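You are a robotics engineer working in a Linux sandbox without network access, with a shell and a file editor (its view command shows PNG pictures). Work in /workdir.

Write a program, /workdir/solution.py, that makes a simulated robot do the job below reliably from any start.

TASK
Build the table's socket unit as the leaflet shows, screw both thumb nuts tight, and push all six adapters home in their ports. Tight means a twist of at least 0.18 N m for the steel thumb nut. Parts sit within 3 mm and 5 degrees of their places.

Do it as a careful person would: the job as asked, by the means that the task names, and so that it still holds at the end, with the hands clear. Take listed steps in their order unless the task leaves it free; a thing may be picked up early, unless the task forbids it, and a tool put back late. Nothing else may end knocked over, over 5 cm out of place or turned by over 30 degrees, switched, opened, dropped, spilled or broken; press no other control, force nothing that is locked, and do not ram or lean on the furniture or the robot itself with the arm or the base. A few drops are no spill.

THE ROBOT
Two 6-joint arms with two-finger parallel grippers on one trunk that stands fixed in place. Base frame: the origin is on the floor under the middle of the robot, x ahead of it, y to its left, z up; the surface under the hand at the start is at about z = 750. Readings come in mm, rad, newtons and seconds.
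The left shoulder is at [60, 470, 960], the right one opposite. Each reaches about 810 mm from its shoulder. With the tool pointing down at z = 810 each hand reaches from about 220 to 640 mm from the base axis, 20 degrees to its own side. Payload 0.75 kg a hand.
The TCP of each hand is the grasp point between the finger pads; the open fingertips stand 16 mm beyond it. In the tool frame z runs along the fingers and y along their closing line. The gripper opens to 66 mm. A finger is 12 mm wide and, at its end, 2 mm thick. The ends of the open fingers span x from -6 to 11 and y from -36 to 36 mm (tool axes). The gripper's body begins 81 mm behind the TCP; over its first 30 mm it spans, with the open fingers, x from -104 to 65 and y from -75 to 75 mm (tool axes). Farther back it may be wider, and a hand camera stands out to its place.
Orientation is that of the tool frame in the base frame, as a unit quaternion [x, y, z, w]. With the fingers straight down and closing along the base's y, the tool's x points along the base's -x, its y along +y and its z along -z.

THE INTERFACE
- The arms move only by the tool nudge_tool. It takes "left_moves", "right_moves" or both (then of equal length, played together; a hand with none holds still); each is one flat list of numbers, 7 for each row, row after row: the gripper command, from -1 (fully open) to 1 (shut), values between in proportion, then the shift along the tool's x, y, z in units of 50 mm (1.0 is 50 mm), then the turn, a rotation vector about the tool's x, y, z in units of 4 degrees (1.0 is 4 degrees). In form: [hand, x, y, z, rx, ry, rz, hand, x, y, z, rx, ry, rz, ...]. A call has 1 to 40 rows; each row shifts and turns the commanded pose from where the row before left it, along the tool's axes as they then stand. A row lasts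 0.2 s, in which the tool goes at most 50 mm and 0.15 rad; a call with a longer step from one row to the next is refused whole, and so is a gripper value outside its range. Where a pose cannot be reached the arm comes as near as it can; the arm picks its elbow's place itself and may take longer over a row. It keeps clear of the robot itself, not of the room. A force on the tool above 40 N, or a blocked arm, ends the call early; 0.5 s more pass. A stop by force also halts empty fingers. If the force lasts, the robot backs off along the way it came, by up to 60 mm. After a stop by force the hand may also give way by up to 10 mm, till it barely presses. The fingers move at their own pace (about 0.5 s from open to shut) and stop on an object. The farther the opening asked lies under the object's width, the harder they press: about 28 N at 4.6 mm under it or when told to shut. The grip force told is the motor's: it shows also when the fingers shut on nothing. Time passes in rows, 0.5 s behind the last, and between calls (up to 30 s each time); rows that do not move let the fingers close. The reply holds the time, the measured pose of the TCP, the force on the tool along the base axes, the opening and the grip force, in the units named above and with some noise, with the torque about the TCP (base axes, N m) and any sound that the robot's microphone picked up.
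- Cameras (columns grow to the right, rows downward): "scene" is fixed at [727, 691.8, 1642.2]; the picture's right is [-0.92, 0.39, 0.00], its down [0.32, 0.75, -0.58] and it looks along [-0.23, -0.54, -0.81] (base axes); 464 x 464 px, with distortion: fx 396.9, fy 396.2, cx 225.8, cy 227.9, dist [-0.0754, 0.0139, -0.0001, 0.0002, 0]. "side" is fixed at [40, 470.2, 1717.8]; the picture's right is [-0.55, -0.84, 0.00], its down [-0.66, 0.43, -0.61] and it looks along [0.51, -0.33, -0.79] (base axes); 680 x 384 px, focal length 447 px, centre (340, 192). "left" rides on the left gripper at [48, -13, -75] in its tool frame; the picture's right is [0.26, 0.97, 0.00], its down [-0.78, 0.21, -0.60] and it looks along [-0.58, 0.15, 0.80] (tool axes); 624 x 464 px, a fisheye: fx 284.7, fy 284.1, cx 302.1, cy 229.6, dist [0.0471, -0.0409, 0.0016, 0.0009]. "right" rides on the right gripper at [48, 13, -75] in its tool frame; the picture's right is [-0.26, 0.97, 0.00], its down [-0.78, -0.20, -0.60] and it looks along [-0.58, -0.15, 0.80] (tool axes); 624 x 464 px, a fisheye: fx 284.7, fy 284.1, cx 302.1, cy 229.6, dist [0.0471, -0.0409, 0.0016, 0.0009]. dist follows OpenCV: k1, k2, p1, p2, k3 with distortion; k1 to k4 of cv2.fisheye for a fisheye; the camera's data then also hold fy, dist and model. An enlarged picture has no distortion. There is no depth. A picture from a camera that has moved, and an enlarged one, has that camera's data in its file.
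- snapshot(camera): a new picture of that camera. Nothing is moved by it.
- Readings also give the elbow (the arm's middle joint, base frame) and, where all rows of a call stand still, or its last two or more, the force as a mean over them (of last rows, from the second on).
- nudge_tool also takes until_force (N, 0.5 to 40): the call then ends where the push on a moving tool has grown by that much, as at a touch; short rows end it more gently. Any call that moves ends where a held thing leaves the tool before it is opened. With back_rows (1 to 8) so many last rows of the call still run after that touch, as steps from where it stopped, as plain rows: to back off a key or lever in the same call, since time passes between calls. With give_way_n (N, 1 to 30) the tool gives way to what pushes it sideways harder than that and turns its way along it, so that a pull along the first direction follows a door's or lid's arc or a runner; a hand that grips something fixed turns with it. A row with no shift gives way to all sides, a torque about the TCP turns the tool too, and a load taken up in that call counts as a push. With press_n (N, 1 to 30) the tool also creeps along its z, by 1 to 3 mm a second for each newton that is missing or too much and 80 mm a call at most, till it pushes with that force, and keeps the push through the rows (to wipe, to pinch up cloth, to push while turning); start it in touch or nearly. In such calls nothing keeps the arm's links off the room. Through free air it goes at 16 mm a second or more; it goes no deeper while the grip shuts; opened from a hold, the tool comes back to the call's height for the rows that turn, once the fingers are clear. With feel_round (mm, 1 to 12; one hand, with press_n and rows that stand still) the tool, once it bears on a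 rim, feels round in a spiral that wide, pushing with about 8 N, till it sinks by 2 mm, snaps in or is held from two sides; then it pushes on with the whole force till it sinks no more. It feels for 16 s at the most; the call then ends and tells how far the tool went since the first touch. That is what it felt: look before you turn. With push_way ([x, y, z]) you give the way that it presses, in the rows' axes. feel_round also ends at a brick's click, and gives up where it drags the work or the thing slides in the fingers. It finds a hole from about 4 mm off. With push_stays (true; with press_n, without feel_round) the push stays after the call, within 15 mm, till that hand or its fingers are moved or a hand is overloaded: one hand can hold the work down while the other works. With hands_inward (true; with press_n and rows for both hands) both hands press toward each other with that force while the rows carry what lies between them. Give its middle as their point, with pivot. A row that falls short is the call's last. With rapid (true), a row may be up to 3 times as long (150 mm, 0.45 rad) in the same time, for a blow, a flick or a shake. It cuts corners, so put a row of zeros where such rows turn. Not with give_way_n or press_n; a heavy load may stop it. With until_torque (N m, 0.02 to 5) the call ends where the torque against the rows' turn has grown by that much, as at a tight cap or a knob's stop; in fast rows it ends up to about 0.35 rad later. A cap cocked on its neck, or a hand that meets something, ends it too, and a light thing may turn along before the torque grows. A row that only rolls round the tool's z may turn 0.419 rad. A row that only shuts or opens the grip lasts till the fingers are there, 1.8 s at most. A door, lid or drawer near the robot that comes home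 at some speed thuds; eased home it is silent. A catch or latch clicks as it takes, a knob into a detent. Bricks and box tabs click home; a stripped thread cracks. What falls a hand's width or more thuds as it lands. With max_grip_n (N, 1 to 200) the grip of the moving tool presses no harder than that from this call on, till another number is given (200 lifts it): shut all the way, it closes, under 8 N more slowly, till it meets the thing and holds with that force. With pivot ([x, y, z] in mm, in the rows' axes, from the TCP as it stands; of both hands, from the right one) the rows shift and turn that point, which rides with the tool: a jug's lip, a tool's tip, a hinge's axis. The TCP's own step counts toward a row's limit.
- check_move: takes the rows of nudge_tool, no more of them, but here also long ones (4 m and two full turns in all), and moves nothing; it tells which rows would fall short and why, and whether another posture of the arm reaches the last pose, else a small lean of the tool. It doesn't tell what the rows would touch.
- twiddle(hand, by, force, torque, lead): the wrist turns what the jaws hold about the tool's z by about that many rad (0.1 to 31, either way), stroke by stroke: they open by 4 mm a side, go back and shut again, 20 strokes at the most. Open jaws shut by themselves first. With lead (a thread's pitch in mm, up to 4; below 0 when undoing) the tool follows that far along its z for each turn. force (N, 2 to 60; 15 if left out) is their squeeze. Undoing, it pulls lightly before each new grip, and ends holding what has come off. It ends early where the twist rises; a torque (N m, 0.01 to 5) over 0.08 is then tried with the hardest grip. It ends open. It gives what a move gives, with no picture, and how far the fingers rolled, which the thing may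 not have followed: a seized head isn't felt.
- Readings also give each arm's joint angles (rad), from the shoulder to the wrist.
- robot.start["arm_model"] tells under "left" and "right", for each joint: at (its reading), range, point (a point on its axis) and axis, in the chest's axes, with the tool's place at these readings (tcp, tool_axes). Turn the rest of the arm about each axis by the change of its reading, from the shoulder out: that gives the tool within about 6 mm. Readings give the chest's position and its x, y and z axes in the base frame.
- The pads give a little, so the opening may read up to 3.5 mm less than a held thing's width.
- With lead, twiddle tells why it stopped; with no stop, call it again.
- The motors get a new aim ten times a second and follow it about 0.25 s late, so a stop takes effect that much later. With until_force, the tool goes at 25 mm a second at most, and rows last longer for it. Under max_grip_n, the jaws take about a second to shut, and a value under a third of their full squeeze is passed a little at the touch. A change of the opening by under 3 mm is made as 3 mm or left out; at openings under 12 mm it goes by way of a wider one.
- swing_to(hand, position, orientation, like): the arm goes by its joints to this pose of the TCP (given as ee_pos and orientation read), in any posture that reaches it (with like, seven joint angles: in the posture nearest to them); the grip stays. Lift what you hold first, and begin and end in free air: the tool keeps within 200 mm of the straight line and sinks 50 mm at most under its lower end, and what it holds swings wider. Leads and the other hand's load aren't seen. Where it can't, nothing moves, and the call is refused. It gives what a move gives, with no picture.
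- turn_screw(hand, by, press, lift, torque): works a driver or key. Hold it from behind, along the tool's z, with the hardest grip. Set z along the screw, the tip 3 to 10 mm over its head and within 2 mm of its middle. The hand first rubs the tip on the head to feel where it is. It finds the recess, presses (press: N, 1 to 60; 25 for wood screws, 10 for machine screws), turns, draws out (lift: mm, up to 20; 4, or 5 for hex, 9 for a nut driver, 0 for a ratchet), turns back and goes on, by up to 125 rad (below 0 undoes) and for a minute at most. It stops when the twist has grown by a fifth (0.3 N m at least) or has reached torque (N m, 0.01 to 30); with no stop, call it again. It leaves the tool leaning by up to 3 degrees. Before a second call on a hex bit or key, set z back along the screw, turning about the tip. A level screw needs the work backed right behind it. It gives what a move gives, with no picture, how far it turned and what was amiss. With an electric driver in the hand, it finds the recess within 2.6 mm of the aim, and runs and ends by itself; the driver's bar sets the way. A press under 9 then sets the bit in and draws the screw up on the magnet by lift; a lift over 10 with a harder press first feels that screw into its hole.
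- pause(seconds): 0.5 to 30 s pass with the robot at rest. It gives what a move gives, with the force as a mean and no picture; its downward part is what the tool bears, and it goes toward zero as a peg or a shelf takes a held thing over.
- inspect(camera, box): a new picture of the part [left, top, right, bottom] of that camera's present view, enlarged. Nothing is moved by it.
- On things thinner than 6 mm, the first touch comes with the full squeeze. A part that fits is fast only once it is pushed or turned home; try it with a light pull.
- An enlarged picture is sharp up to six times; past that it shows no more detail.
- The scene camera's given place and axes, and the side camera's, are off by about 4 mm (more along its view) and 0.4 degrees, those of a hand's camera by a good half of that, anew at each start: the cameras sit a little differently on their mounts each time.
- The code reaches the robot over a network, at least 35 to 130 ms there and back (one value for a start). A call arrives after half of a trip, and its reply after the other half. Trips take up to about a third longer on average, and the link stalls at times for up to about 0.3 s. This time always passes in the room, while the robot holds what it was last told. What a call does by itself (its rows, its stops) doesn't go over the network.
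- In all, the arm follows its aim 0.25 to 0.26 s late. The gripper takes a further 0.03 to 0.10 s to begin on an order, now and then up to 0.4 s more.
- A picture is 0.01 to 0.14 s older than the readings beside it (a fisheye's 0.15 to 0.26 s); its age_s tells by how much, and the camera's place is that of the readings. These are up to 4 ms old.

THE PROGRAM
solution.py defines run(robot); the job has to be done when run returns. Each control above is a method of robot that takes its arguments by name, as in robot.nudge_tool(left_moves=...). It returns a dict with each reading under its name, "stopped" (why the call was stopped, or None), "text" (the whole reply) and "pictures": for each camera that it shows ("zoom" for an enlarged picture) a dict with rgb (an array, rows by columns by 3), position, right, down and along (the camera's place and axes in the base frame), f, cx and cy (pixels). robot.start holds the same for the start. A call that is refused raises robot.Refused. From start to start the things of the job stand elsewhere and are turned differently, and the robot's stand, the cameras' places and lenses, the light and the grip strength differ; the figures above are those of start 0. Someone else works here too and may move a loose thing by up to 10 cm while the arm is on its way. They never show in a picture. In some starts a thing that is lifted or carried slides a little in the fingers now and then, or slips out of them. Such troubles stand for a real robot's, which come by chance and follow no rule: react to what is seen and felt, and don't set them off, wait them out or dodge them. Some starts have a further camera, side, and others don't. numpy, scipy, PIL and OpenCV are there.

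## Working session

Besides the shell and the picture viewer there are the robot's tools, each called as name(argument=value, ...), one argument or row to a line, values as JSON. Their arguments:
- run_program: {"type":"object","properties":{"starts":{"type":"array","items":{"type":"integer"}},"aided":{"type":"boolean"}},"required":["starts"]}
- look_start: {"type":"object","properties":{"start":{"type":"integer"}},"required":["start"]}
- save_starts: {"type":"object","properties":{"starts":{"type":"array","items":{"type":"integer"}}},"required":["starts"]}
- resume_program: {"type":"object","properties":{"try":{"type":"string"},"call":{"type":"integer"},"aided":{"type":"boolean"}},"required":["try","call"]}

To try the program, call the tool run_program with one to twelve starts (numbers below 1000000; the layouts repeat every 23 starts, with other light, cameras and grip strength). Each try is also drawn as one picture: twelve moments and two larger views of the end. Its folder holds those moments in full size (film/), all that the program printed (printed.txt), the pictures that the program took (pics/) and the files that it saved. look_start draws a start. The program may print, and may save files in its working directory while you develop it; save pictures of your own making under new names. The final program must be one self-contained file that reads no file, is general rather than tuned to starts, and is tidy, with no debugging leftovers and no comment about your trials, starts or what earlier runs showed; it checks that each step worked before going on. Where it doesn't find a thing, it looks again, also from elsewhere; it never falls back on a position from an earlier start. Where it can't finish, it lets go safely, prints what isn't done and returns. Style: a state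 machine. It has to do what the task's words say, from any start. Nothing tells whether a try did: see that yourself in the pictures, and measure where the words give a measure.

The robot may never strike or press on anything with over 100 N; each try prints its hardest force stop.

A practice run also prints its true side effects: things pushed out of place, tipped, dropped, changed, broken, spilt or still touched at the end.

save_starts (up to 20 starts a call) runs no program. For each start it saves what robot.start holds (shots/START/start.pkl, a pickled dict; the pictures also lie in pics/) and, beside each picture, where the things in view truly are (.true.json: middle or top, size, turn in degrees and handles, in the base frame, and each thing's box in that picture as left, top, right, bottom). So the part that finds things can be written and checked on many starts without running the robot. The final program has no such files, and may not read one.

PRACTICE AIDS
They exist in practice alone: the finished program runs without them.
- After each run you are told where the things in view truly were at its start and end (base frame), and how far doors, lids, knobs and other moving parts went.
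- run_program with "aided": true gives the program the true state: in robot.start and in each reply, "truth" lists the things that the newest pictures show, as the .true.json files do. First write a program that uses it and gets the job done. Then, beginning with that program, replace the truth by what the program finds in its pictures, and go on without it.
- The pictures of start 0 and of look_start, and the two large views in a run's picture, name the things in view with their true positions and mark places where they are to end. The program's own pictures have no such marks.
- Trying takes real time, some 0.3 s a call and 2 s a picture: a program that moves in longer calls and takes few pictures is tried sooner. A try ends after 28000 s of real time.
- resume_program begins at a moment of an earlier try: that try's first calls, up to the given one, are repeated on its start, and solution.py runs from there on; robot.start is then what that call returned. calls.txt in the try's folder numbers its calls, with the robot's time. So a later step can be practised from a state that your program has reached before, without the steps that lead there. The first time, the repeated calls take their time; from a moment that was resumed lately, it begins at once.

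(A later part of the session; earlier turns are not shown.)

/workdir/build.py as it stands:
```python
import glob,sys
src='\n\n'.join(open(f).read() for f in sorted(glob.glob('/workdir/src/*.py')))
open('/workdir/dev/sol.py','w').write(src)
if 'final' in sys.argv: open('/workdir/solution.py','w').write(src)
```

```bash
cd /workdir && ls && wc -l src/*.py && python3 build.py && cat dev/whole.py
```

```text
build.py
dev
lt.py
montage.py
pics
runs
shots
solution.py
src
start0
v
    10 src/00_head.py
   125 src/10_geometry.py
   266 src/20_shapes.py
   257 src/30_vision.py
    99 src/35_search.py
   368 src/40_arm.py
   134 src/50_room.py
   228 src/55_things.py
   146 src/60_plan.py
   251 src/70_bench.py
   330 src/75_lookout.py
   339 src/80_hands.py
   124 src/85_nuts.py
   206 src/90_job.py
  2883 total
import sys; sys.path.insert(0,'/workdir/dev')
from tr import *
@logged
def run(robot):
    spy=Spy(robot); job=Job(spy); drive(job,spy,lambda j:j.state=='choose')
    if robot.start.get('truth'): report(job.hands,layout_of(spy))
    drive(job,spy)
06:40 rewrote 80_hands, 85_nuts (Fitter), 90_job (all states), confirm stage in survey. dev/crop.py cols RUN:i,j = close crop with overlay.
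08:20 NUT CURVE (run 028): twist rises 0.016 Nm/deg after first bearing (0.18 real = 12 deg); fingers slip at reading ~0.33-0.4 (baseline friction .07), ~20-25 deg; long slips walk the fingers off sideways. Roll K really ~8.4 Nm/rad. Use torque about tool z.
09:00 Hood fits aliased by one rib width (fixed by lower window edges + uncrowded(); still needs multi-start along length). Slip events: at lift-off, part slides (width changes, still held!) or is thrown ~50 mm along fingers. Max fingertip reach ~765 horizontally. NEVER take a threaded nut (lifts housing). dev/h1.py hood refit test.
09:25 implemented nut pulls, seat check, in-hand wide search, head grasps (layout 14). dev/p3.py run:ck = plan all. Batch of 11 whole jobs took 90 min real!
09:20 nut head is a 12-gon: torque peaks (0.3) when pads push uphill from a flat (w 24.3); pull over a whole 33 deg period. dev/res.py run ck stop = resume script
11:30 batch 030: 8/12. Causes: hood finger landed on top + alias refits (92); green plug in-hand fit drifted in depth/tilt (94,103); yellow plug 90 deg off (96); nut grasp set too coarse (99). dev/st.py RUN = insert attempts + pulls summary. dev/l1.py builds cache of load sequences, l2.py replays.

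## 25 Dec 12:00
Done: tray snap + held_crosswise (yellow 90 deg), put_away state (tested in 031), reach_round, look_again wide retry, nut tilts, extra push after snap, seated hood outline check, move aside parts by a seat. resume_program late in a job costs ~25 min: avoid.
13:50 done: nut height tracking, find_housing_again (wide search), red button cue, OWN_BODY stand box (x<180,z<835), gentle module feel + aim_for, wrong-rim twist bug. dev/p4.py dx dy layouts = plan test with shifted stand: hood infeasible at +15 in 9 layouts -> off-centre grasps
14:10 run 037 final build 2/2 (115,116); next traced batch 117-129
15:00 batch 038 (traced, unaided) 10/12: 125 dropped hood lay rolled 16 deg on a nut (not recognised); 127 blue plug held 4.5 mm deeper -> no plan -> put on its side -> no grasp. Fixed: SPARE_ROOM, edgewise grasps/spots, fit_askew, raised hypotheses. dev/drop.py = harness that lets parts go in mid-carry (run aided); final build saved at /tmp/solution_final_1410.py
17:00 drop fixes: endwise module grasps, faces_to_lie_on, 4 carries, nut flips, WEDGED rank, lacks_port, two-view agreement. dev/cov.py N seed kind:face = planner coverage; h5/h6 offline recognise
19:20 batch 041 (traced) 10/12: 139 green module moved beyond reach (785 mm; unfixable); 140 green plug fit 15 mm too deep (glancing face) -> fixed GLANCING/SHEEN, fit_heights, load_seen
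```

```bash
cd /workdir && cat src/85_nuts.py
```

```text
# ---------------------------------------------------------------- screwing the thumb nuts down

STROKE_STEP = 7.5
NUT_PLAY = 2 * NUT_RADIUS + 9
TIGHT, FIRM = 0.18, 0.25
PITCH, THREAD = 1.0, 6.0


def twist_felt(arm):
    """The torque against a clockwise turn about the upright, with the wrist's own friction in it."""
    return float(arm.torque @ arm.tool[:3, 2] / arm.tool[2, 2])


class Fitter(Hands):
    """Turns a nut stroke by stroke. Where the hand can't stand upright over a stud, it circles it aslant."""

    def __init__(self, robot):
        super().__init__(robot)
        self.free_twists = {}

    def stroke_for(self, nut):
        """An arm, and a row of its tool's poses that turns clockwise round a nut at the foot of its stud."""
        obstacles, stud = self.obstacles(nut), self.housing @ shift(*nut.seats[0][:2, 3])
        best = (np.inf, None, None)
        for arm, tilt, tips in itertools.product(self.arms, range(-40, 41, 5), (7.0, 10.0)):
            level = ROOF_TOP + tips + (16 - PAD) * np.cos(rad(tilt)) + 5.5 * np.sin(rad(abs(tilt)))
            tools = np.array([stud @ pinch((0, 0, level), yaw, tilt) for yaw in np.arange(360, -181, -STROKE_STEP)])
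            room = arm.room_left(ways_in_and_out(tools)).min(1)
            room[room > 0] *= obstacles.gaps(tools[room > 0], hand_balls(NUT_PLAY), 5) > 1
            joints = arm.joints_for(tools)
            for count in (17, 13, 11, 9, 7):
                rooms, rows = sliding_window_view(room, count).min(1), sliding_window_view(joints, count, 0)
                even = (rooms > 0.01) & (np.nan_to_num(np.abs(np.diff(rows)), nan=9).max((1, 2)) < 0.4)
                costs = ((tilt / 25) ** 2 + np.exp(-np.abs(rooms) / 0.08) + 14 / count + 0.08 * tips
                         + 8 * np.ptp(rows[:, 1], axis=1))
                first = np.where(even, costs, np.inf).argmin()
                if even[first] and costs[first] < best[0]:
                    best = (costs[first], arm, tools[first:first + count])
        if best[1] is None:
            raise Trouble(f"the {nut.name} is out of reach")
        return best[1:]

    def come_over(self, arm, own_tools, height):
        """Looks from above where the housing lies by now. Returns the stroke as it has to go, and the way to its start."""
        self.travel(arm, self.housing @ own_tools[0] @ shift(z=-HOVER))
        housing = self.fit_housing(self.rig.picture(arm, apply(self.housing, HOUSING_CORNERS)))
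        tools = (self.housing if housing is None else housing) @ own_tools
        over = moved(tools[0], (0, 0, height + 7))
        self.rig.glide(arm, over @ shift(z=-18), 20)
        return tools, self.rig.line(arm, arm.tool, over, 8)

    def grip_nut(self, arm, tool, way_there):
        """Comes down on a nut from the end of a way, and shuts the fingers. Tells whether they hold it squarely."""
        down = [arm.joints_for(moved(tool, (0, 0, height))) for height in (7, 5, 3, 1.5, 0.5, 0)]
        for way in ([*way_there, *down[1:]], [down[0], *down], [down[0], *down]):
            self.rig.follow(arm, way)
            miss = arm.tool[:3, 3] - tool[:3, 3]
            if abs(miss[2]) < 3.8 and norm(miss[:2]) < 3.5:
                break
        self.rig.set_opening(arm, 0)
        return abs(arm.opening + PAD_GIVE - 2 * NUT_RADIUS) < 2

    def run_down(self, arm, tools):
        """Makes one stroke. Returns the twist at its end, or None if a rising twist has stopped it."""
        path = list(arm.joints_for(tools))
        stopped = self.rig.wind(arm, path[0], path[1:], 3.0, 1, until_torque=0.15)
        return None if stopped else twist_felt(arm)

    def pull_tight(self, arm, tools, friction):
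        """Turns on in small steps, over a whole ridge of the knurl, till the twist is firm.

        Returns its highest, and whether the fingers began to walk off the nut."""
        before, twists, highest = arm.joints_for(tools[0]), [0.0], 0.0
        for step in np.arange(1, 12) * 3 / STROKE_STEP:
            tool = between(tools[int(step)], tools[int(step) + 1], step % 1)
            if self.rig.wind(arm, before, [arm.joints_for(tool)], 4.0, 2):
                break
            if arm.opening + PAD_GIVE < 2 * NUT_RADIUS - 1.5 or norm((arm.tool - tool)[:2, 3]) > 4.2:
                return highest, True
            twists.append(twist_felt(arm) - friction)
            before, highest = arm.joints_for(tool), max(highest, np.mean(twists[-2:]))
            if highest > FIRM:
                break
        return highest, False

    def tighten(self, nut):
        """Turns a nut down its stud till two pulls in a row find it tight. Returns the arm that did it.

        The strokes may drag the housing along, so it is sighted anew now and then, and before the pulls."""
        rig = self.rig
        arm, tools = self.stroke_for(nut)
        own_tools, height = inverse(self.housing) @ tools, min(nut.in_housing[2, 3] - nut.seats[0][2, 3], THREAD)
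        free_twists, bearing, tight_pulls = self.free_twists.setdefault((nut, arm), [0.08]), False, 0
        arm.set_grip(NUT_PLAY)
        tools, way_there = self.come_over(arm, own_tools, height)
        for number in range(1, round(11 * 360 / STROKE_STEP / (len(tools) - 1))):
            stroke, friction = shift(z=height) @ tools, np.median(free_twists)
            if not self.grip_nut(arm, stroke[0], way_there):
                if number == 1 and arm.opening < 2 * HUB_RADIUS - 5:
                    nut.lose(nut.centre)
                rig.set_opening(arm, NUT_PLAY)
                raise Trouble(f"the fingers missed the {nut.name}")
            if bearing:
                twist, look = self.pull_tight(arm, stroke, friction)
                bearing = look or twist > 0.6 * TIGHT
                tight_pulls = tight_pulls + 1 if twist >= TIGHT else tight_pulls * look
            else:
                twist = self.run_down(arm, stroke)
                bearing = twist is None or twist > friction + 0.15
                free_twists += [] if bearing else [twist]
                look = bearing or number % 10 == 0
            reached = np.abs(arm.joints_for(stroke) - arm.joints).max(1).argmin()
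            height = max(height - PITCH * reached * STROKE_STEP / 360, 0)
            if bearing or not arm.aim_known:
                rig.sync(arm)
            rig.set_opening(arm, NUT_PLAY)
            way_there = list(arm.joints_for(shift(z=height + 7) @ tools[reached::-1]))
            if look or tight_pulls == 2:
                self.back_off(arm)
                self.housing_may_have_slid(2.0, 4.0)
                if tight_pulls == 2:
                    return arm
                tools, way_there = self.come_over(arm, own_tools, height)
        raise Trouble(f"the {nut.name} doesn't get tight", 4)
```

```bash
cd /workdir && cat src/75_lookout.py
```

```text
# ---------------------------------------------------------------- finding things

WORK_AREA = (200, -600, TABLE_Z + 20), (830, 600, TABLE_Z + 20)
LABEL_PLACES = [(490, 0), (490, 110), (490, -110), (570, 0), (410, 0)]


def tone_map(rgb, tone):
    """From 0 to 1: how well colours suit a part."""
    hue, depth = hue_and_depth(rgb)
    if tone in HUES:
        return likeness(hue, depth, tone)
    value, plain = rgb.mean(-1), np.clip((0.3 - depth) / 0.1, 0, 1)
    if tone == "white":
        return plain * np.clip((value - 1.08) / 0.15, 0, 1)
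    return plain if tone == "steel" else np.clip((0.62 - value) / 0.15, 0, 1)


def local_mean(values, weights, sigma):
    blurred = [cv2.GaussianBlur(image.astype(np.float32), (0, 0), sigma) for image in (values * weights, weights)]
    return blurred[0] / (blurred[1] + 0.05)


def patches(view, colour, radius, free, bare, most):
    """The free points of a view from above that look most like a thing of this colour and size.

    The bare cells round them, which show nothing known, have to look like the table."""
    size, value = min(0.25 * radius, 16) / view.step, view.rgb.mean(2)
    plain = tone_map(view.rgb, "steel")
    table = local_mean(np.where(bare, plain * (value > 0.45), 1), free, 25 / view.step)
    if colour == "steel":
        tone = 3.5 * np.sqrt(np.abs(cv2.cornerMinEigenVal(np.minimum(value, 1.5), 7))) * local_mean(plain, free, 2 * size) ** 3
        score = local_mean(tone, free, size)
    else:
        tone = tone_map(view.rgb, colour)
        score = local_mean(tone, free, size) - local_mean(tone, free, 0.75 * radius / view.step)
    whole = cv2.erode(view.seen.astype(np.uint8), np.ones((13, 13), np.uint8))
    score *= whole * np.clip((table - 0.15) / 0.25, 0, 1)
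    points, weights, score, spots = view.points[free], tone[free] ** 2, score[free], []
    while len(spots) < most and score.max(initial=0) > 0.28:
        peak = spot = points[score.argmax()]
        for _ in range(5):
            close = np.linalg.norm(points - spot, axis=1) < 1.1 * radius
            spot = np.average(points[close], axis=0, weights=weights[close] + 1e-6)
        spots.append(spot)
        score[close | (np.linalg.norm(points - peak, axis=1) < 20)] = 0
    return spots


def unexplained(view, boxes, things):
    """The cells of a view from above that are seen well, with none of the boxes and things before them."""
    rays = view.points - view.picture.pose[:3, 3]
    near = (np.linalg.norm(rays, axis=2) < 560) & (unit(rays)[..., 2] < -0.5)
    near &= ((view.points > np.subtract(WORK_AREA[0], 40)) & (view.points < np.add(WORK_AREA[1], 40))).all(2)
    solids = box_solids(boxes + [box for thing in things for box in thing.placed_boxes()], 2)
    return near & (cv2.erode(view.shown(solids).astype(np.uint8), np.ones((5, 5), np.uint8)) > 0)


def body_points(part, pose):
    low, high = part.shape.boxes[0]
    return apply(pose, grid(0.8 * low + 0.2 * high, 0.2 * low + 0.8 * high, 0.2 * part.radius))


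def looks_like(picture, part, pose, solids):
    """Whether the picture has a part's colour where it would be in this pose, but not round it."""
    def colours_at(points):
        colours = picture.colours(picture.pixels(points)[None])[0][picture.shows(points, solids)]
        return colours * (1.2 if part.tone == "white" else 1)

    inside = colours_at(body_points(part, pose))
    outside = colours_at(apply(pose, part.middle) + 1.2 * part.radius * np.c_[WAYS, np.zeros(len(WAYS))])
    if len(inside) == 0 or tone_map(inside, part.tone).mean() < 0.45:
        return False
    if part.tone not in HUES or len(outside) == 0:
        return True
    as_bright = outside.max(1) > 0.65 * np.median(inside.max(1))
    return (tone_map(outside, part.tone) * as_bright).mean() < 0.25


def lacks_port(picture, part, pose, solids):
    """Whether a fallen module shows no port where it should in this pose. Its outline is much the same on any face."""
    if part.kind != "module" or not part.dropped or pose[:3, 2] @ unit(picture.pose[:3, 3] - pose[:3, 3]) < 0.6:
        return False
    fit = fit_shape(picture, part.port_shape, pose, spread(pose @ shift(z=MODULE_TOP), 0.5, 1.5), solids)
    return fit.count > 6 and fit.support < 0.42


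def believable(picture, part, fit, solids):
    """Whether a fit is of a part that lies over the table, is well in view and has the right colour."""
    in_view = picture.shows(body_points(part, fit.pose), solids).mean() >= (0.5 if part.kind == "hood" else 0.7)
    if fit.count <= 25 or not in_view or apply(fit.pose, part.corners)[:, 2].min() < TABLE_Z - 10:
        return False
    if lacks_port(picture, part, fit.pose, solids):
        return False
    return looks_like(picture, part, fit.pose, solids) or part.kind == "hood" and fit.support > 0.86 and fit.count > 200


def enough_support(part, rank, raised, surveyed):
    """The share of its edges that has to be found before a part counts as recognised.

    The less likely a way of lying, the more it takes. Once all else on the table is known, it takes less."""
    if part.dropped and part.tone in HUES:
        return (0.62, 0.62, 0.62, 0.68)[rank] + 0.04 * raised
    share = 0.64 if part.tone in HUES else 0.74 if part.kind == "nut" else 0.77 if surveyed else 0.85
    return share + (0.0, 0.04, 0.06 if surveyed else 0.12, 0.1)[rank] + 0.05 * raised


class Lookout(Bench):
    """Finds the housing and the parts with the hands' cameras."""

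    searches = 0

    def go_to_view(self, arm, poses, costs):
        """Takes a hand to the cheapest of the poses that is clear, and returns its number."""
        costs = costs + 0.12 * effort(arm.joints, arm.joints_for(poses))
        index = first_clear(poses, costs, self.obstacles(), self.balls(arm), 22)
        if index is None:
            raise Blocked("no viewpoint is clear")
        self.travel(arm, poses[index])
        return index

    def look_down_on(self, arm, point):
        poses, ways = viewpoints(arm, point, 330, 0.45)
        self.go_to_view(arm, poses, 1.2 * ways[:, 2] + 0.36 * np.abs((poses @ arm.mount)[:, 0, 0]))

    def find_housing(self, arm):
        """Looks for the housing's row of labels."""
        for x, y in LABEL_PLACES:
            self.look_down_on(arm, np.array([x, y * arm.side, TABLE_Z]))
            picture = self.rig.picture(arm)
            best = self.fit_afresh(picture)
            if best.support > 0.7:
                if self.housing is None:
                    self.calibration.restart(shift(*best.pose[:2, 3], TABLE_Z) @ turn(Z, heading(best.pose[:3, 0])))
                self.learn_housing(picture, best)
                return
        raise Trouble("the housing wasn't found")

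    def find_housing_again(self, arm):
        """Looks at the housing from where it is seen well, in case it has slid."""
        self.housing_may_have_slid(4.0, 12.0)
        for x, y in ((0, -40), (-60 * arm.side, -110)):
            self.look_down_on(arm, apply(self.housing, (x, y, 0)))
            picture = self.rig.picture(arm, apply(self.housing, 1.2 * HOUSING_CORNERS))
            if self.fit_housing(picture, 0.8, widely=True) is not None:
                return

    def calibrate(self, arm):
        """Looks at the housing from the places that tell most about this arm's errors."""
        self.find_housing(arm)
        sightings, visited = 0, [arm.joints]
        for _ in range(8):
            poses, ways = viewpoints(arm, apply(self.housing, (-50 * arm.side, 0, 15)), 240)
            poses = poses[ways[:, 2] < -0.6]
            joints = arm.joints_for(poses)
            gains = np.array([self.calibration.gain(arm, angles) for angles in joints])
            again = sum(effort(earlier, joints) < 1.0 for earlier in visited)
            self.go_to_view(arm, poses, 5 * again - gains)
            visited.append(arm.joints)
            picture = self.rig.picture(arm, apply(self.housing, HOUSING_CORNERS))
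            sightings += self.fit_housing(picture, least=0.84) is not None
            if sightings == 4:
                break
        self.fixtures = [(self.housing @ pose, low, high) for pose, low, high in LEAFLET_BOXES]

    def overviews(self, arm, cells):
        """Tool poses over the table, and how well each shows each of the cells."""
        targets = grid((330, -120 * arm.side, TABLE_Z), (730, 480 * arm.side, TABLE_Z), 140)
        poses = np.concatenate([viewpoints(arm, target, 330, 0.45)[0][self.searches % 7::7] for target in targets])
        camera, solids = arm.camera, box_solids(self.fixtures)
        fingers = [planes_in(inverse(arm.mount), planes) for planes in finger_solids(FULL_OPENING)]
        rims = (cells[:, None] + 30 * np.array([X, -X, Y, -Y])).reshape(-1, 3)
        qualities = []
        for pose in poses @ arm.mount:
            local, rays = apply(inverse(pose), rims), pose[:3, 3] - cells
            seen = camera.inside(camera.project(local), 20) & ~hidden(np.zeros(3), local, fingers)
            seen = seen.reshape(-1, 4).all(1) & ~hidden(pose[:3, 3], cells, solids)
            distance = np.linalg.norm(rays, axis=1)
            qualities.append(seen * np.clip((rays[:, 2] / distance - 0.5) / 0.25, 0, 1) * np.clip((560 - distance) / 160, 0, 1))
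        return poses, np.array(qualities)

    def look_for(self, parts, near, most):
        """Goes from view to view over the table, at first round a point, till the parts are found.

        In each view it tries so many spots for each missing part."""
        cells = grid(*WORK_AREA, 58)
        wish = np.where(cells[:, 0] > 340, 1.0, 1.0 if self.surveyed else 0.12)
        if near is not None:
            wish = 0.1 * wish + 4 * np.exp(-((cells - near)[:, :2] ** 2).sum(1) / 120 ** 2)
        options = {arm: self.overviews(arm, cells) for arm in self.arms}
        last, self.searches = None, self.searches + 1
        for _ in range(14):
            if all(part.pose is not None for part in parts):
                break
            arm = max(self.arms, key=lambda arm: (options[arm][1] @ wish).max() * (1.6 if arm is last else 1))
            poses, qualities = options[arm]
            arm.set_grip(FULL_OPENING)
            gains = qualities @ wish
            index = self.go_to_view(arm, poses, -3 * gains / gains.max())
            self.search_view(arm, most)
            wish, last = wish * (1 - 0.9 * qualities[index]), arm
            qualities[np.linalg.norm(poses[:, :3, 3] - poses[index, :3, 3], axis=1) < 50] *= 0.3

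    def search_view(self, arm, most):
        """Takes a closer look at each spot in view that may be a missing part."""
        picture = self.rig.picture(arm)
        view, tried = Overhead(picture, (540, 0, TABLE_Z + 1), 620, 2.0), []
        for part in sorted(self.missing(), key=lambda part: (part.tone not in HUES, part.kind != "hood", part.kind == "nut")):
            for spot in self.promising_spots(view, part, most):
                if part.pose is None and not any(tone == part.tone and norm(spot - other) < 20 for tone, other in tried):
                    tried.append((part.tone, spot))
                    self.identify(arm, spot, [other for other in self.missing() if other.tone == part.tone])

    def promising_spots(self, view, part, most):
        """Spots of the table before which a part may lie; after the survey also on top of things of other colours.

        The switch module shows by its red button, too, and a hood that fell is looked for where it fell."""
        free = bare = unexplained(view, self.fixed_boxes(), self.lying())
        if self.surveyed and part.tone in (*HUES, "white"):
            label = (self.housing @ shift(BAYS[part.tone], LABEL_Y), (-22, -7, 0), (22, 7, 5))
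            alike = [other for other in self.lying() if other.tone in (part.tone, "black")]
            free = unexplained(view, self.fixtures + OWN_BODY + [label], alike)
        spots, eye = patches(view, part.tone, part.radius, free, bare, most), view.picture.pose[:3, 3]
        middles = []
        if part.tone == "black":
            buttons = patches(view, "red", 12.0, free, bare, most - 1)
            middles = [toward(spot, eye, TABLE_Z + MODULE_TOP) - MODULE_TOP / 2 * Z for spot in buttons]
        if part.kind == "hood" and part.dropped and view.picture.shows(part.last_seen[None], [])[0]:
            middles = [np.r_[part.last_seen[:2], TABLE_Z + 35]]
        return [toward(middle, eye, TABLE_Z + 1) for middle in middles] + spots

    def missing(self):
        return [part for part in self.parts if part.pose is None and all(arm.load is not part for arm in self.arms)]

    def identify(self, arm, spot, parts):
        """Finds out which of the parts, if any, lies between the camera and a spot of the table."""
        middle = toward(spot, (arm.tool @ arm.mount)[:3, 3], TABLE_Z + 25)
        half = max(1.5 * part.radius + 18 for part in parts)
        picture = self.rig.picture(arm, middle + half * np.array([X, -X, Y, -Y]))
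        part, fit = self.recognise(picture, spot, parts)
        if part is not None:
            part.pose, part.sure = not_sunk(picture, part, fit.pose), False
        return part

    def recognise(self, picture, spot, parts):
        """The part that fits best over a spot, with its fit. The likelier ways of lying are tried first."""
        best, solids, eye = (0.0, None, NO_FIT), self.solids(), picture.pose[:3, 3]
        rises = sorted({0.0, self.height_of_things(spot, eye)}) if self.surveyed else [0.0]
        for rank, rise in itertools.product((USUAL, LEANING, FALLEN, WEDGED)[:3 + self.surveyed], rises):
            for part in {part.kind: part for part in reversed(parts)}.values():
                poses = [moved(pose, toward(spot, eye, apply(pose, part.middle)[2] + rise) * (1, 1, 0) + rise * Z)
                         for pose in part.ways_of_lying(rank)]
                if poses:
                    fit = self.fit_lying(picture, part, poses, leaning=rank in (LEANING, WEDGED))
                    scanty = 0.004 * max(75 - fit.count, 0) * (part.kind == "module" and rank != USUAL)
                    margin = fit.support - scanty - enough_support(part, rank, rise > 0, self.surveyed)
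                    if margin > best[0] and believable(picture, part, fit, solids):
                        best = (margin, part, fit)
            if best[1] is not None and (best[2].support > 0.88 or best[1].kind != "plug" and not self.surveyed):
                break
        return best[1:]

    def height_of_things(self, spot, eye):
        """How high over the table a part would come to rest on the known things between a spot and the eye."""
        heights = np.arange(56.0, 7.0, -4.0)
        feet = np.array([shift(*toward(spot, eye, TABLE_Z + height + 12) - 12 * Z) for height in heights])
        touching = self.obstacles().gaps(feet, np.c_[9 * WAYS[::4], np.zeros(4), np.ones(4)]) < 1.5
        return heights[touching.argmax()] * touching.any()

    def fit_lying(self, picture, part, poses, leaning):
        reach, degrees = 0.6 * part.radius + 10, (7.0, 7.0, 4.0) if leaning else (0.7, 0.7, 4.0)
        fit = self.fit_part(picture, part, poses, reach, degrees, 4.0, 5)
        if part.kind == "hood" and fit.support > 0.5:
            fit = self.fit_part(picture, part, [fit.pose, fit.pose @ HALF_TURN], reach, degrees, 4.0, fine=True)
        return self.fit_askew(picture, part, fit) if self.surveyed and 0.45 < fit.support < 0.88 else fit

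    def go_near(self, part):
        """Takes the nearer hand to where its camera has a clear and close view of a part."""
        arm = min(self.arms, key=lambda arm: norm(arm.shoulder - part.centre))
        options = [viewpoints(arm, part.centre, distance + 0.7 * part.radius, 0.45) for distance in (170, 220, 280)]
        poses, ways = (np.concatenate(rows) for rows in zip(*options))
        poses, ways = poses[ways[:, 2] < -0.6], ways[ways[:, 2] < -0.6]
        eyes = (poses @ arm.mount)[:, :3, 3]
        costs = np.linalg.norm(eyes - part.centre, axis=1) / 80 + ((ways[:, 2] + 0.88) / 0.15) ** 2
        costs += 2.0 * part.dropped * (np.linalg.norm(eyes - (arm.tool @ arm.mount)[:3, 3], axis=1) < 100)
        for point in body_points(part, part.pose)[::7]:
            costs += 0.3 * hidden(point, eyes, self.solids(part))
        arm.set_grip(FULL_OPENING)
        self.go_to_view(arm, poses, costs)
        return arm

    def in_plain_view(self, arm, part):
        camera = arm.tool @ arm.mount
        ray, corners = part.centre - camera[:3, 3], apply(part.pose, part.middle + 1.3 * (part.corners - part.middle))
        local = apply(inverse(camera), corners)
        fingers = [planes_in(inverse(arm.mount), planes) for planes in finger_solids(arm.opening)]
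        return (norm(ray) < 260 + part.radius and unit(ray)[2] < -0.7 and arm.camera.inside(arm.camera.project(local), 20).all()
                and not hidden(np.zeros(3), local, fingers).any()
                and hidden(camera[:3, 3], body_points(part, part.pose), self.solids(part)).mean() < 0.1)

    @staticmethod
    def in_reach_of_view(arm, part):
        return part.kind != "hood" and norm(apply(arm.tool, (0, 0, HOVER)) - part.centre) < 45

    def confirm(self):
        """Recognises each newly found part once more from close by, and forgets it if it isn't there.

        A part that fell is looked at till two views in a row agree on how it lies, four times at the most."""
        views = 0
        while doubtful := [part for part in self.lying() if not part.sure]:
            first = max(doubtful, key=lambda part: part.centre[1])
            arm, views = self.go_near(first), views + 1
            for part in doubtful:
                if part is first or self.in_plain_view(arm, part):
                    up, spot = part.pose[2, :3], toward(part.centre, (arm.tool @ arm.mount)[:3, 3], TABLE_Z)
                    part.pose = None
                    found = self.identify(arm, spot, [other for other in self.missing() if other.tone == part.tone])
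                    if found is not None:
                        found.sure = not found.dropped or views > 3 or abs(found.pose[2, 2] - up[2]) < 0.25

    def find(self, parts, near=None):
        for most in (2, 3, 4):
            if any(part.pose is None for part in parts):
                self.look_for(parts, near, most)
                self.confirm()

    def survey(self):
        self.find(self.parts)
        for tray in self.trays:
            tray.place_under(self.lying())
        self.surveyed = True
```

```bash
cd /workdir && cat src/90_job.py src/00_head.py
```

```text
# ---------------------------------------------------------------- the job, as a state machine

class Job:
    """Each state is a method that does its step and returns the name of the next state."""

    PATIENCE, TRIES_A_HOLD = 20, 2

    def __init__(self, robot):
        self.hands = Fitter(robot)
        self.state = "calibrate"
        self.part = self.step = self.arm = None
        self.troubles, self.tries = {}, 0
        self.moved_aside = []
        self.calibrated, self.reviewed = [], False

    def run(self):
        while self.state != "end":
            try:
                self.state = getattr(self, self.state)()
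            except (Trouble, Blocked, np.linalg.LinAlgError) as trouble:
                self.state = self.note(trouble)

    def note(self, trouble):
        self.troubles.setdefault(self.part, []).extend([str(trouble)] * getattr(trouble, "weight", 1))
        if self.state in ("give_up", "finish"):
            return "finish" if self.state == "give_up" else "report"
        return "recover" if len(self.troubles[self.part]) < self.PATIENCE else "give_up"

    def holder(self):
        return next((arm for arm in self.hands.arms if arm.load is not None), None)

    def calibrate(self):
        for arm in self.hands.arms:
            if arm not in self.calibrated:
                self.hands.calibrate(arm)
                self.calibrated.append(arm)
        return "survey"

    def survey(self):
        self.hands.survey()
        return "choose"

    def choose(self):
        """The first part in the leaflet's order that isn't done, and what it needs next."""
        self.part = next((part for part in self.hands.parts if not part.done), None)
        if self.part is None:
            return "review"
        if self.holder() is not None:
            return "plan"
        if self.part.pose is None:
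            return "find"
        return "plan" if self.part.in_housing is None else "check"

    def find(self):
        if self.part.dropped:
            self.hands.find_in_seat(self.part)
        self.hands.find([self.part], self.part.last_seen)
        self.hands.find_in_seat(self.part)
        if self.part.pose is None:
            raise Trouble(f"the {self.part.name} wasn't found", 4)
        return "choose"

    def plan(self):
        """Finds the next carry: of the part itself, or of one that is in its way."""
        hands, arm = self.hands, self.holder()
        if arm is not None:
            hands.check_hold(arm)
            arm.grasp = hands.held_grasp(arm)
        for part in self.candidates() if arm is None else [arm.load]:
            steps = self.carries(part, arm)
            if steps is not None:
                self.step, self.arm = steps[0], steps[0].arm
                if arm is None:
                    return "take"
                if not self.step.last or part is not self.part:
                    return "lay_down"
                if self.tries < (self.TRIES_A_HOLD if arm.load_seen else 1):
                    return "insert"
        if arm is not None:
            return "put_away"
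        self.part.lose(self.part.centre)
        raise Trouble(f"no way was found to handle the {self.part.name}")

    def candidates(self):
        """The parts to take next: those that lean on this one or lie by its seat, itself, or else its neighbours."""
        part, hands = self.part, self.hands
        by_seat = hands.neighbours(part, hands.housing @ part.seats[0], 4)
        leaning = [other for other in hands.neighbours(part, part.pose, 5) if other.leans()]
        near = [other for other in hands.neighbours(part, part.pose, 40) if other not in self.moved_aside]
        return [other for other in by_seat + leaning if other not in self.moved_aside] + [part] + near[:2]

    def carries(self, part, arm):
        hands, held = self.hands, None if arm is None else (arm, arm.grasp)
        if part is not self.part:
            return plan_carries(part, hands.arms, hands.spots(part, aside=True), [], hands.obstacles(part), held)
        goals = [moved(hands.housing @ seat, (0, 0, planning_height(part))) for seat in part.seats]
        return plan_carries(part, hands.arms, goals, hands.spots(part), hands.obstacles(part), held)

    def take(self):
        self.tries = 0
        self.hands.take(self.step)
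        return "plan"

    def lay_down(self):
        """A part that wouldn't go in is recognised anew once it lies."""
        self.hands.lay_down(self.arm, self.step.goal)
        if self.step.part is not self.part:
            self.moved_aside.append(self.step.part)
        elif self.tries:
            self.part.sure, self.part.last_seen = False, self.part.centre
            self.hands.confirm()
        return "choose"

    def put_away(self):
        part = self.holder().load
        self.hands.put_away(self.holder())
        raise Trouble(f"the {part.name} couldn't be fitted as it was held")

    def insert(self):
        self.tries += 1
        goal = inverse(self.hands.housing) @ self.step.goal
        self.part.fast = self.hands.insert(self.arm, min(self.part.seats, key=lambda seat: norm(seat[:3, 0] - goal[:3, 0])))
        return "check"

    def check(self):
        """Looks whether the part is in its seat; if it doesn't seem so, once more from a better place."""
        part, hands = self.part, self.hands
        at_hand = self.arm is not None and (hands.in_reach_of_view(self.arm, part) or hands.in_plain_view(self.arm, part))
        if not (at_hand and hands.is_in_place(self.arm, part)):
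            self.arm = hands.go_near(part)
            if not hands.is_in_place(self.arm, part):
                self.doubt_place(part)
                raise Trouble(f"the {part.name} isn't in its place", 2)
        if part.kind in ("nut", "plug") and not part.fast:
            return "tighten" if part.kind == "nut" else "press_home"
        part.done = True
        return "choose"

    def doubt_place(self, part):
        """Decides how to go on with a part that isn't seen in its seat. One that may be fast is never pulled at."""
        if part.kind == "nut" and part.fast:
            part.fast = False
        elif part.kind == "nut" or part.fast or not self.hands.look_again(self.arm, part):
            part.lose(part.centre)
        else:
            part.in_housing = None

    def tighten(self):
        self.arm, self.part.fast = self.hands.tighten(self.part), True
        return "check"

    def press_home(self):
        self.arm, self.part.fast = self.hands.press_home(self.part)
        if not self.part.fast:
            self.part.in_housing = None
            raise Trouble(f"the {self.part.name} doesn't snap in", 2)
        return "check"

    def review(self):
        """Has each adapter checked once more, as later ones may have disturbed it."""
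        if self.reviewed:
            return "finish"
        self.reviewed = True
        for part in self.hands.parts:
            part.done = part.kind != "plug"
        return "choose"

    def recover(self):
        """Gets the hands out from among the things, to start afresh."""
        for arm in self.hands.arms:
            self.hands.withdraw(arm)
        if len(self.calibrated) < len(self.hands.arms):
            return "calibrate"
        if not self.hands.surveyed:
            return "survey"
        return "choose" if self.hands.housing_seen or self.arm is None else "find_housing"

    def find_housing(self):
        self.hands.housing_seen = True
        self.hands.find_housing_again(self.arm)
        return "choose"

    def give_up(self):
        arm = self.holder()
        if arm is not None:
            self.hands.withdraw(arm)
            self.hands.put_away(arm)
        return "finish"

    def finish(self):
        for arm in self.hands.arms:
            self.hands.withdraw(arm)
            self.hands.swing(arm, PARKED, 0)
        return "report"

    def report(self):
        left = [part.name for part in self.hands.parts if not part.done]
        if left:
            print(f"Not done: {', '.join(left)}. The last trouble: {self.troubles[self.part][-1]}.")
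        else:
            print("The socket unit is built, both nuts are tight and all six adapters are home.")
        return "end"


def run(robot):
    Job(robot).run()
"""Builds the table socket unit."""
import itertools
from collections import namedtuple

import cv2
import numpy as np
from numpy.lib.stride_tricks import sliding_window_view
from scipy.optimize import least_squares
from scipy.spatial import ConvexHull
from scipy.spatial.transform import Rotation
```

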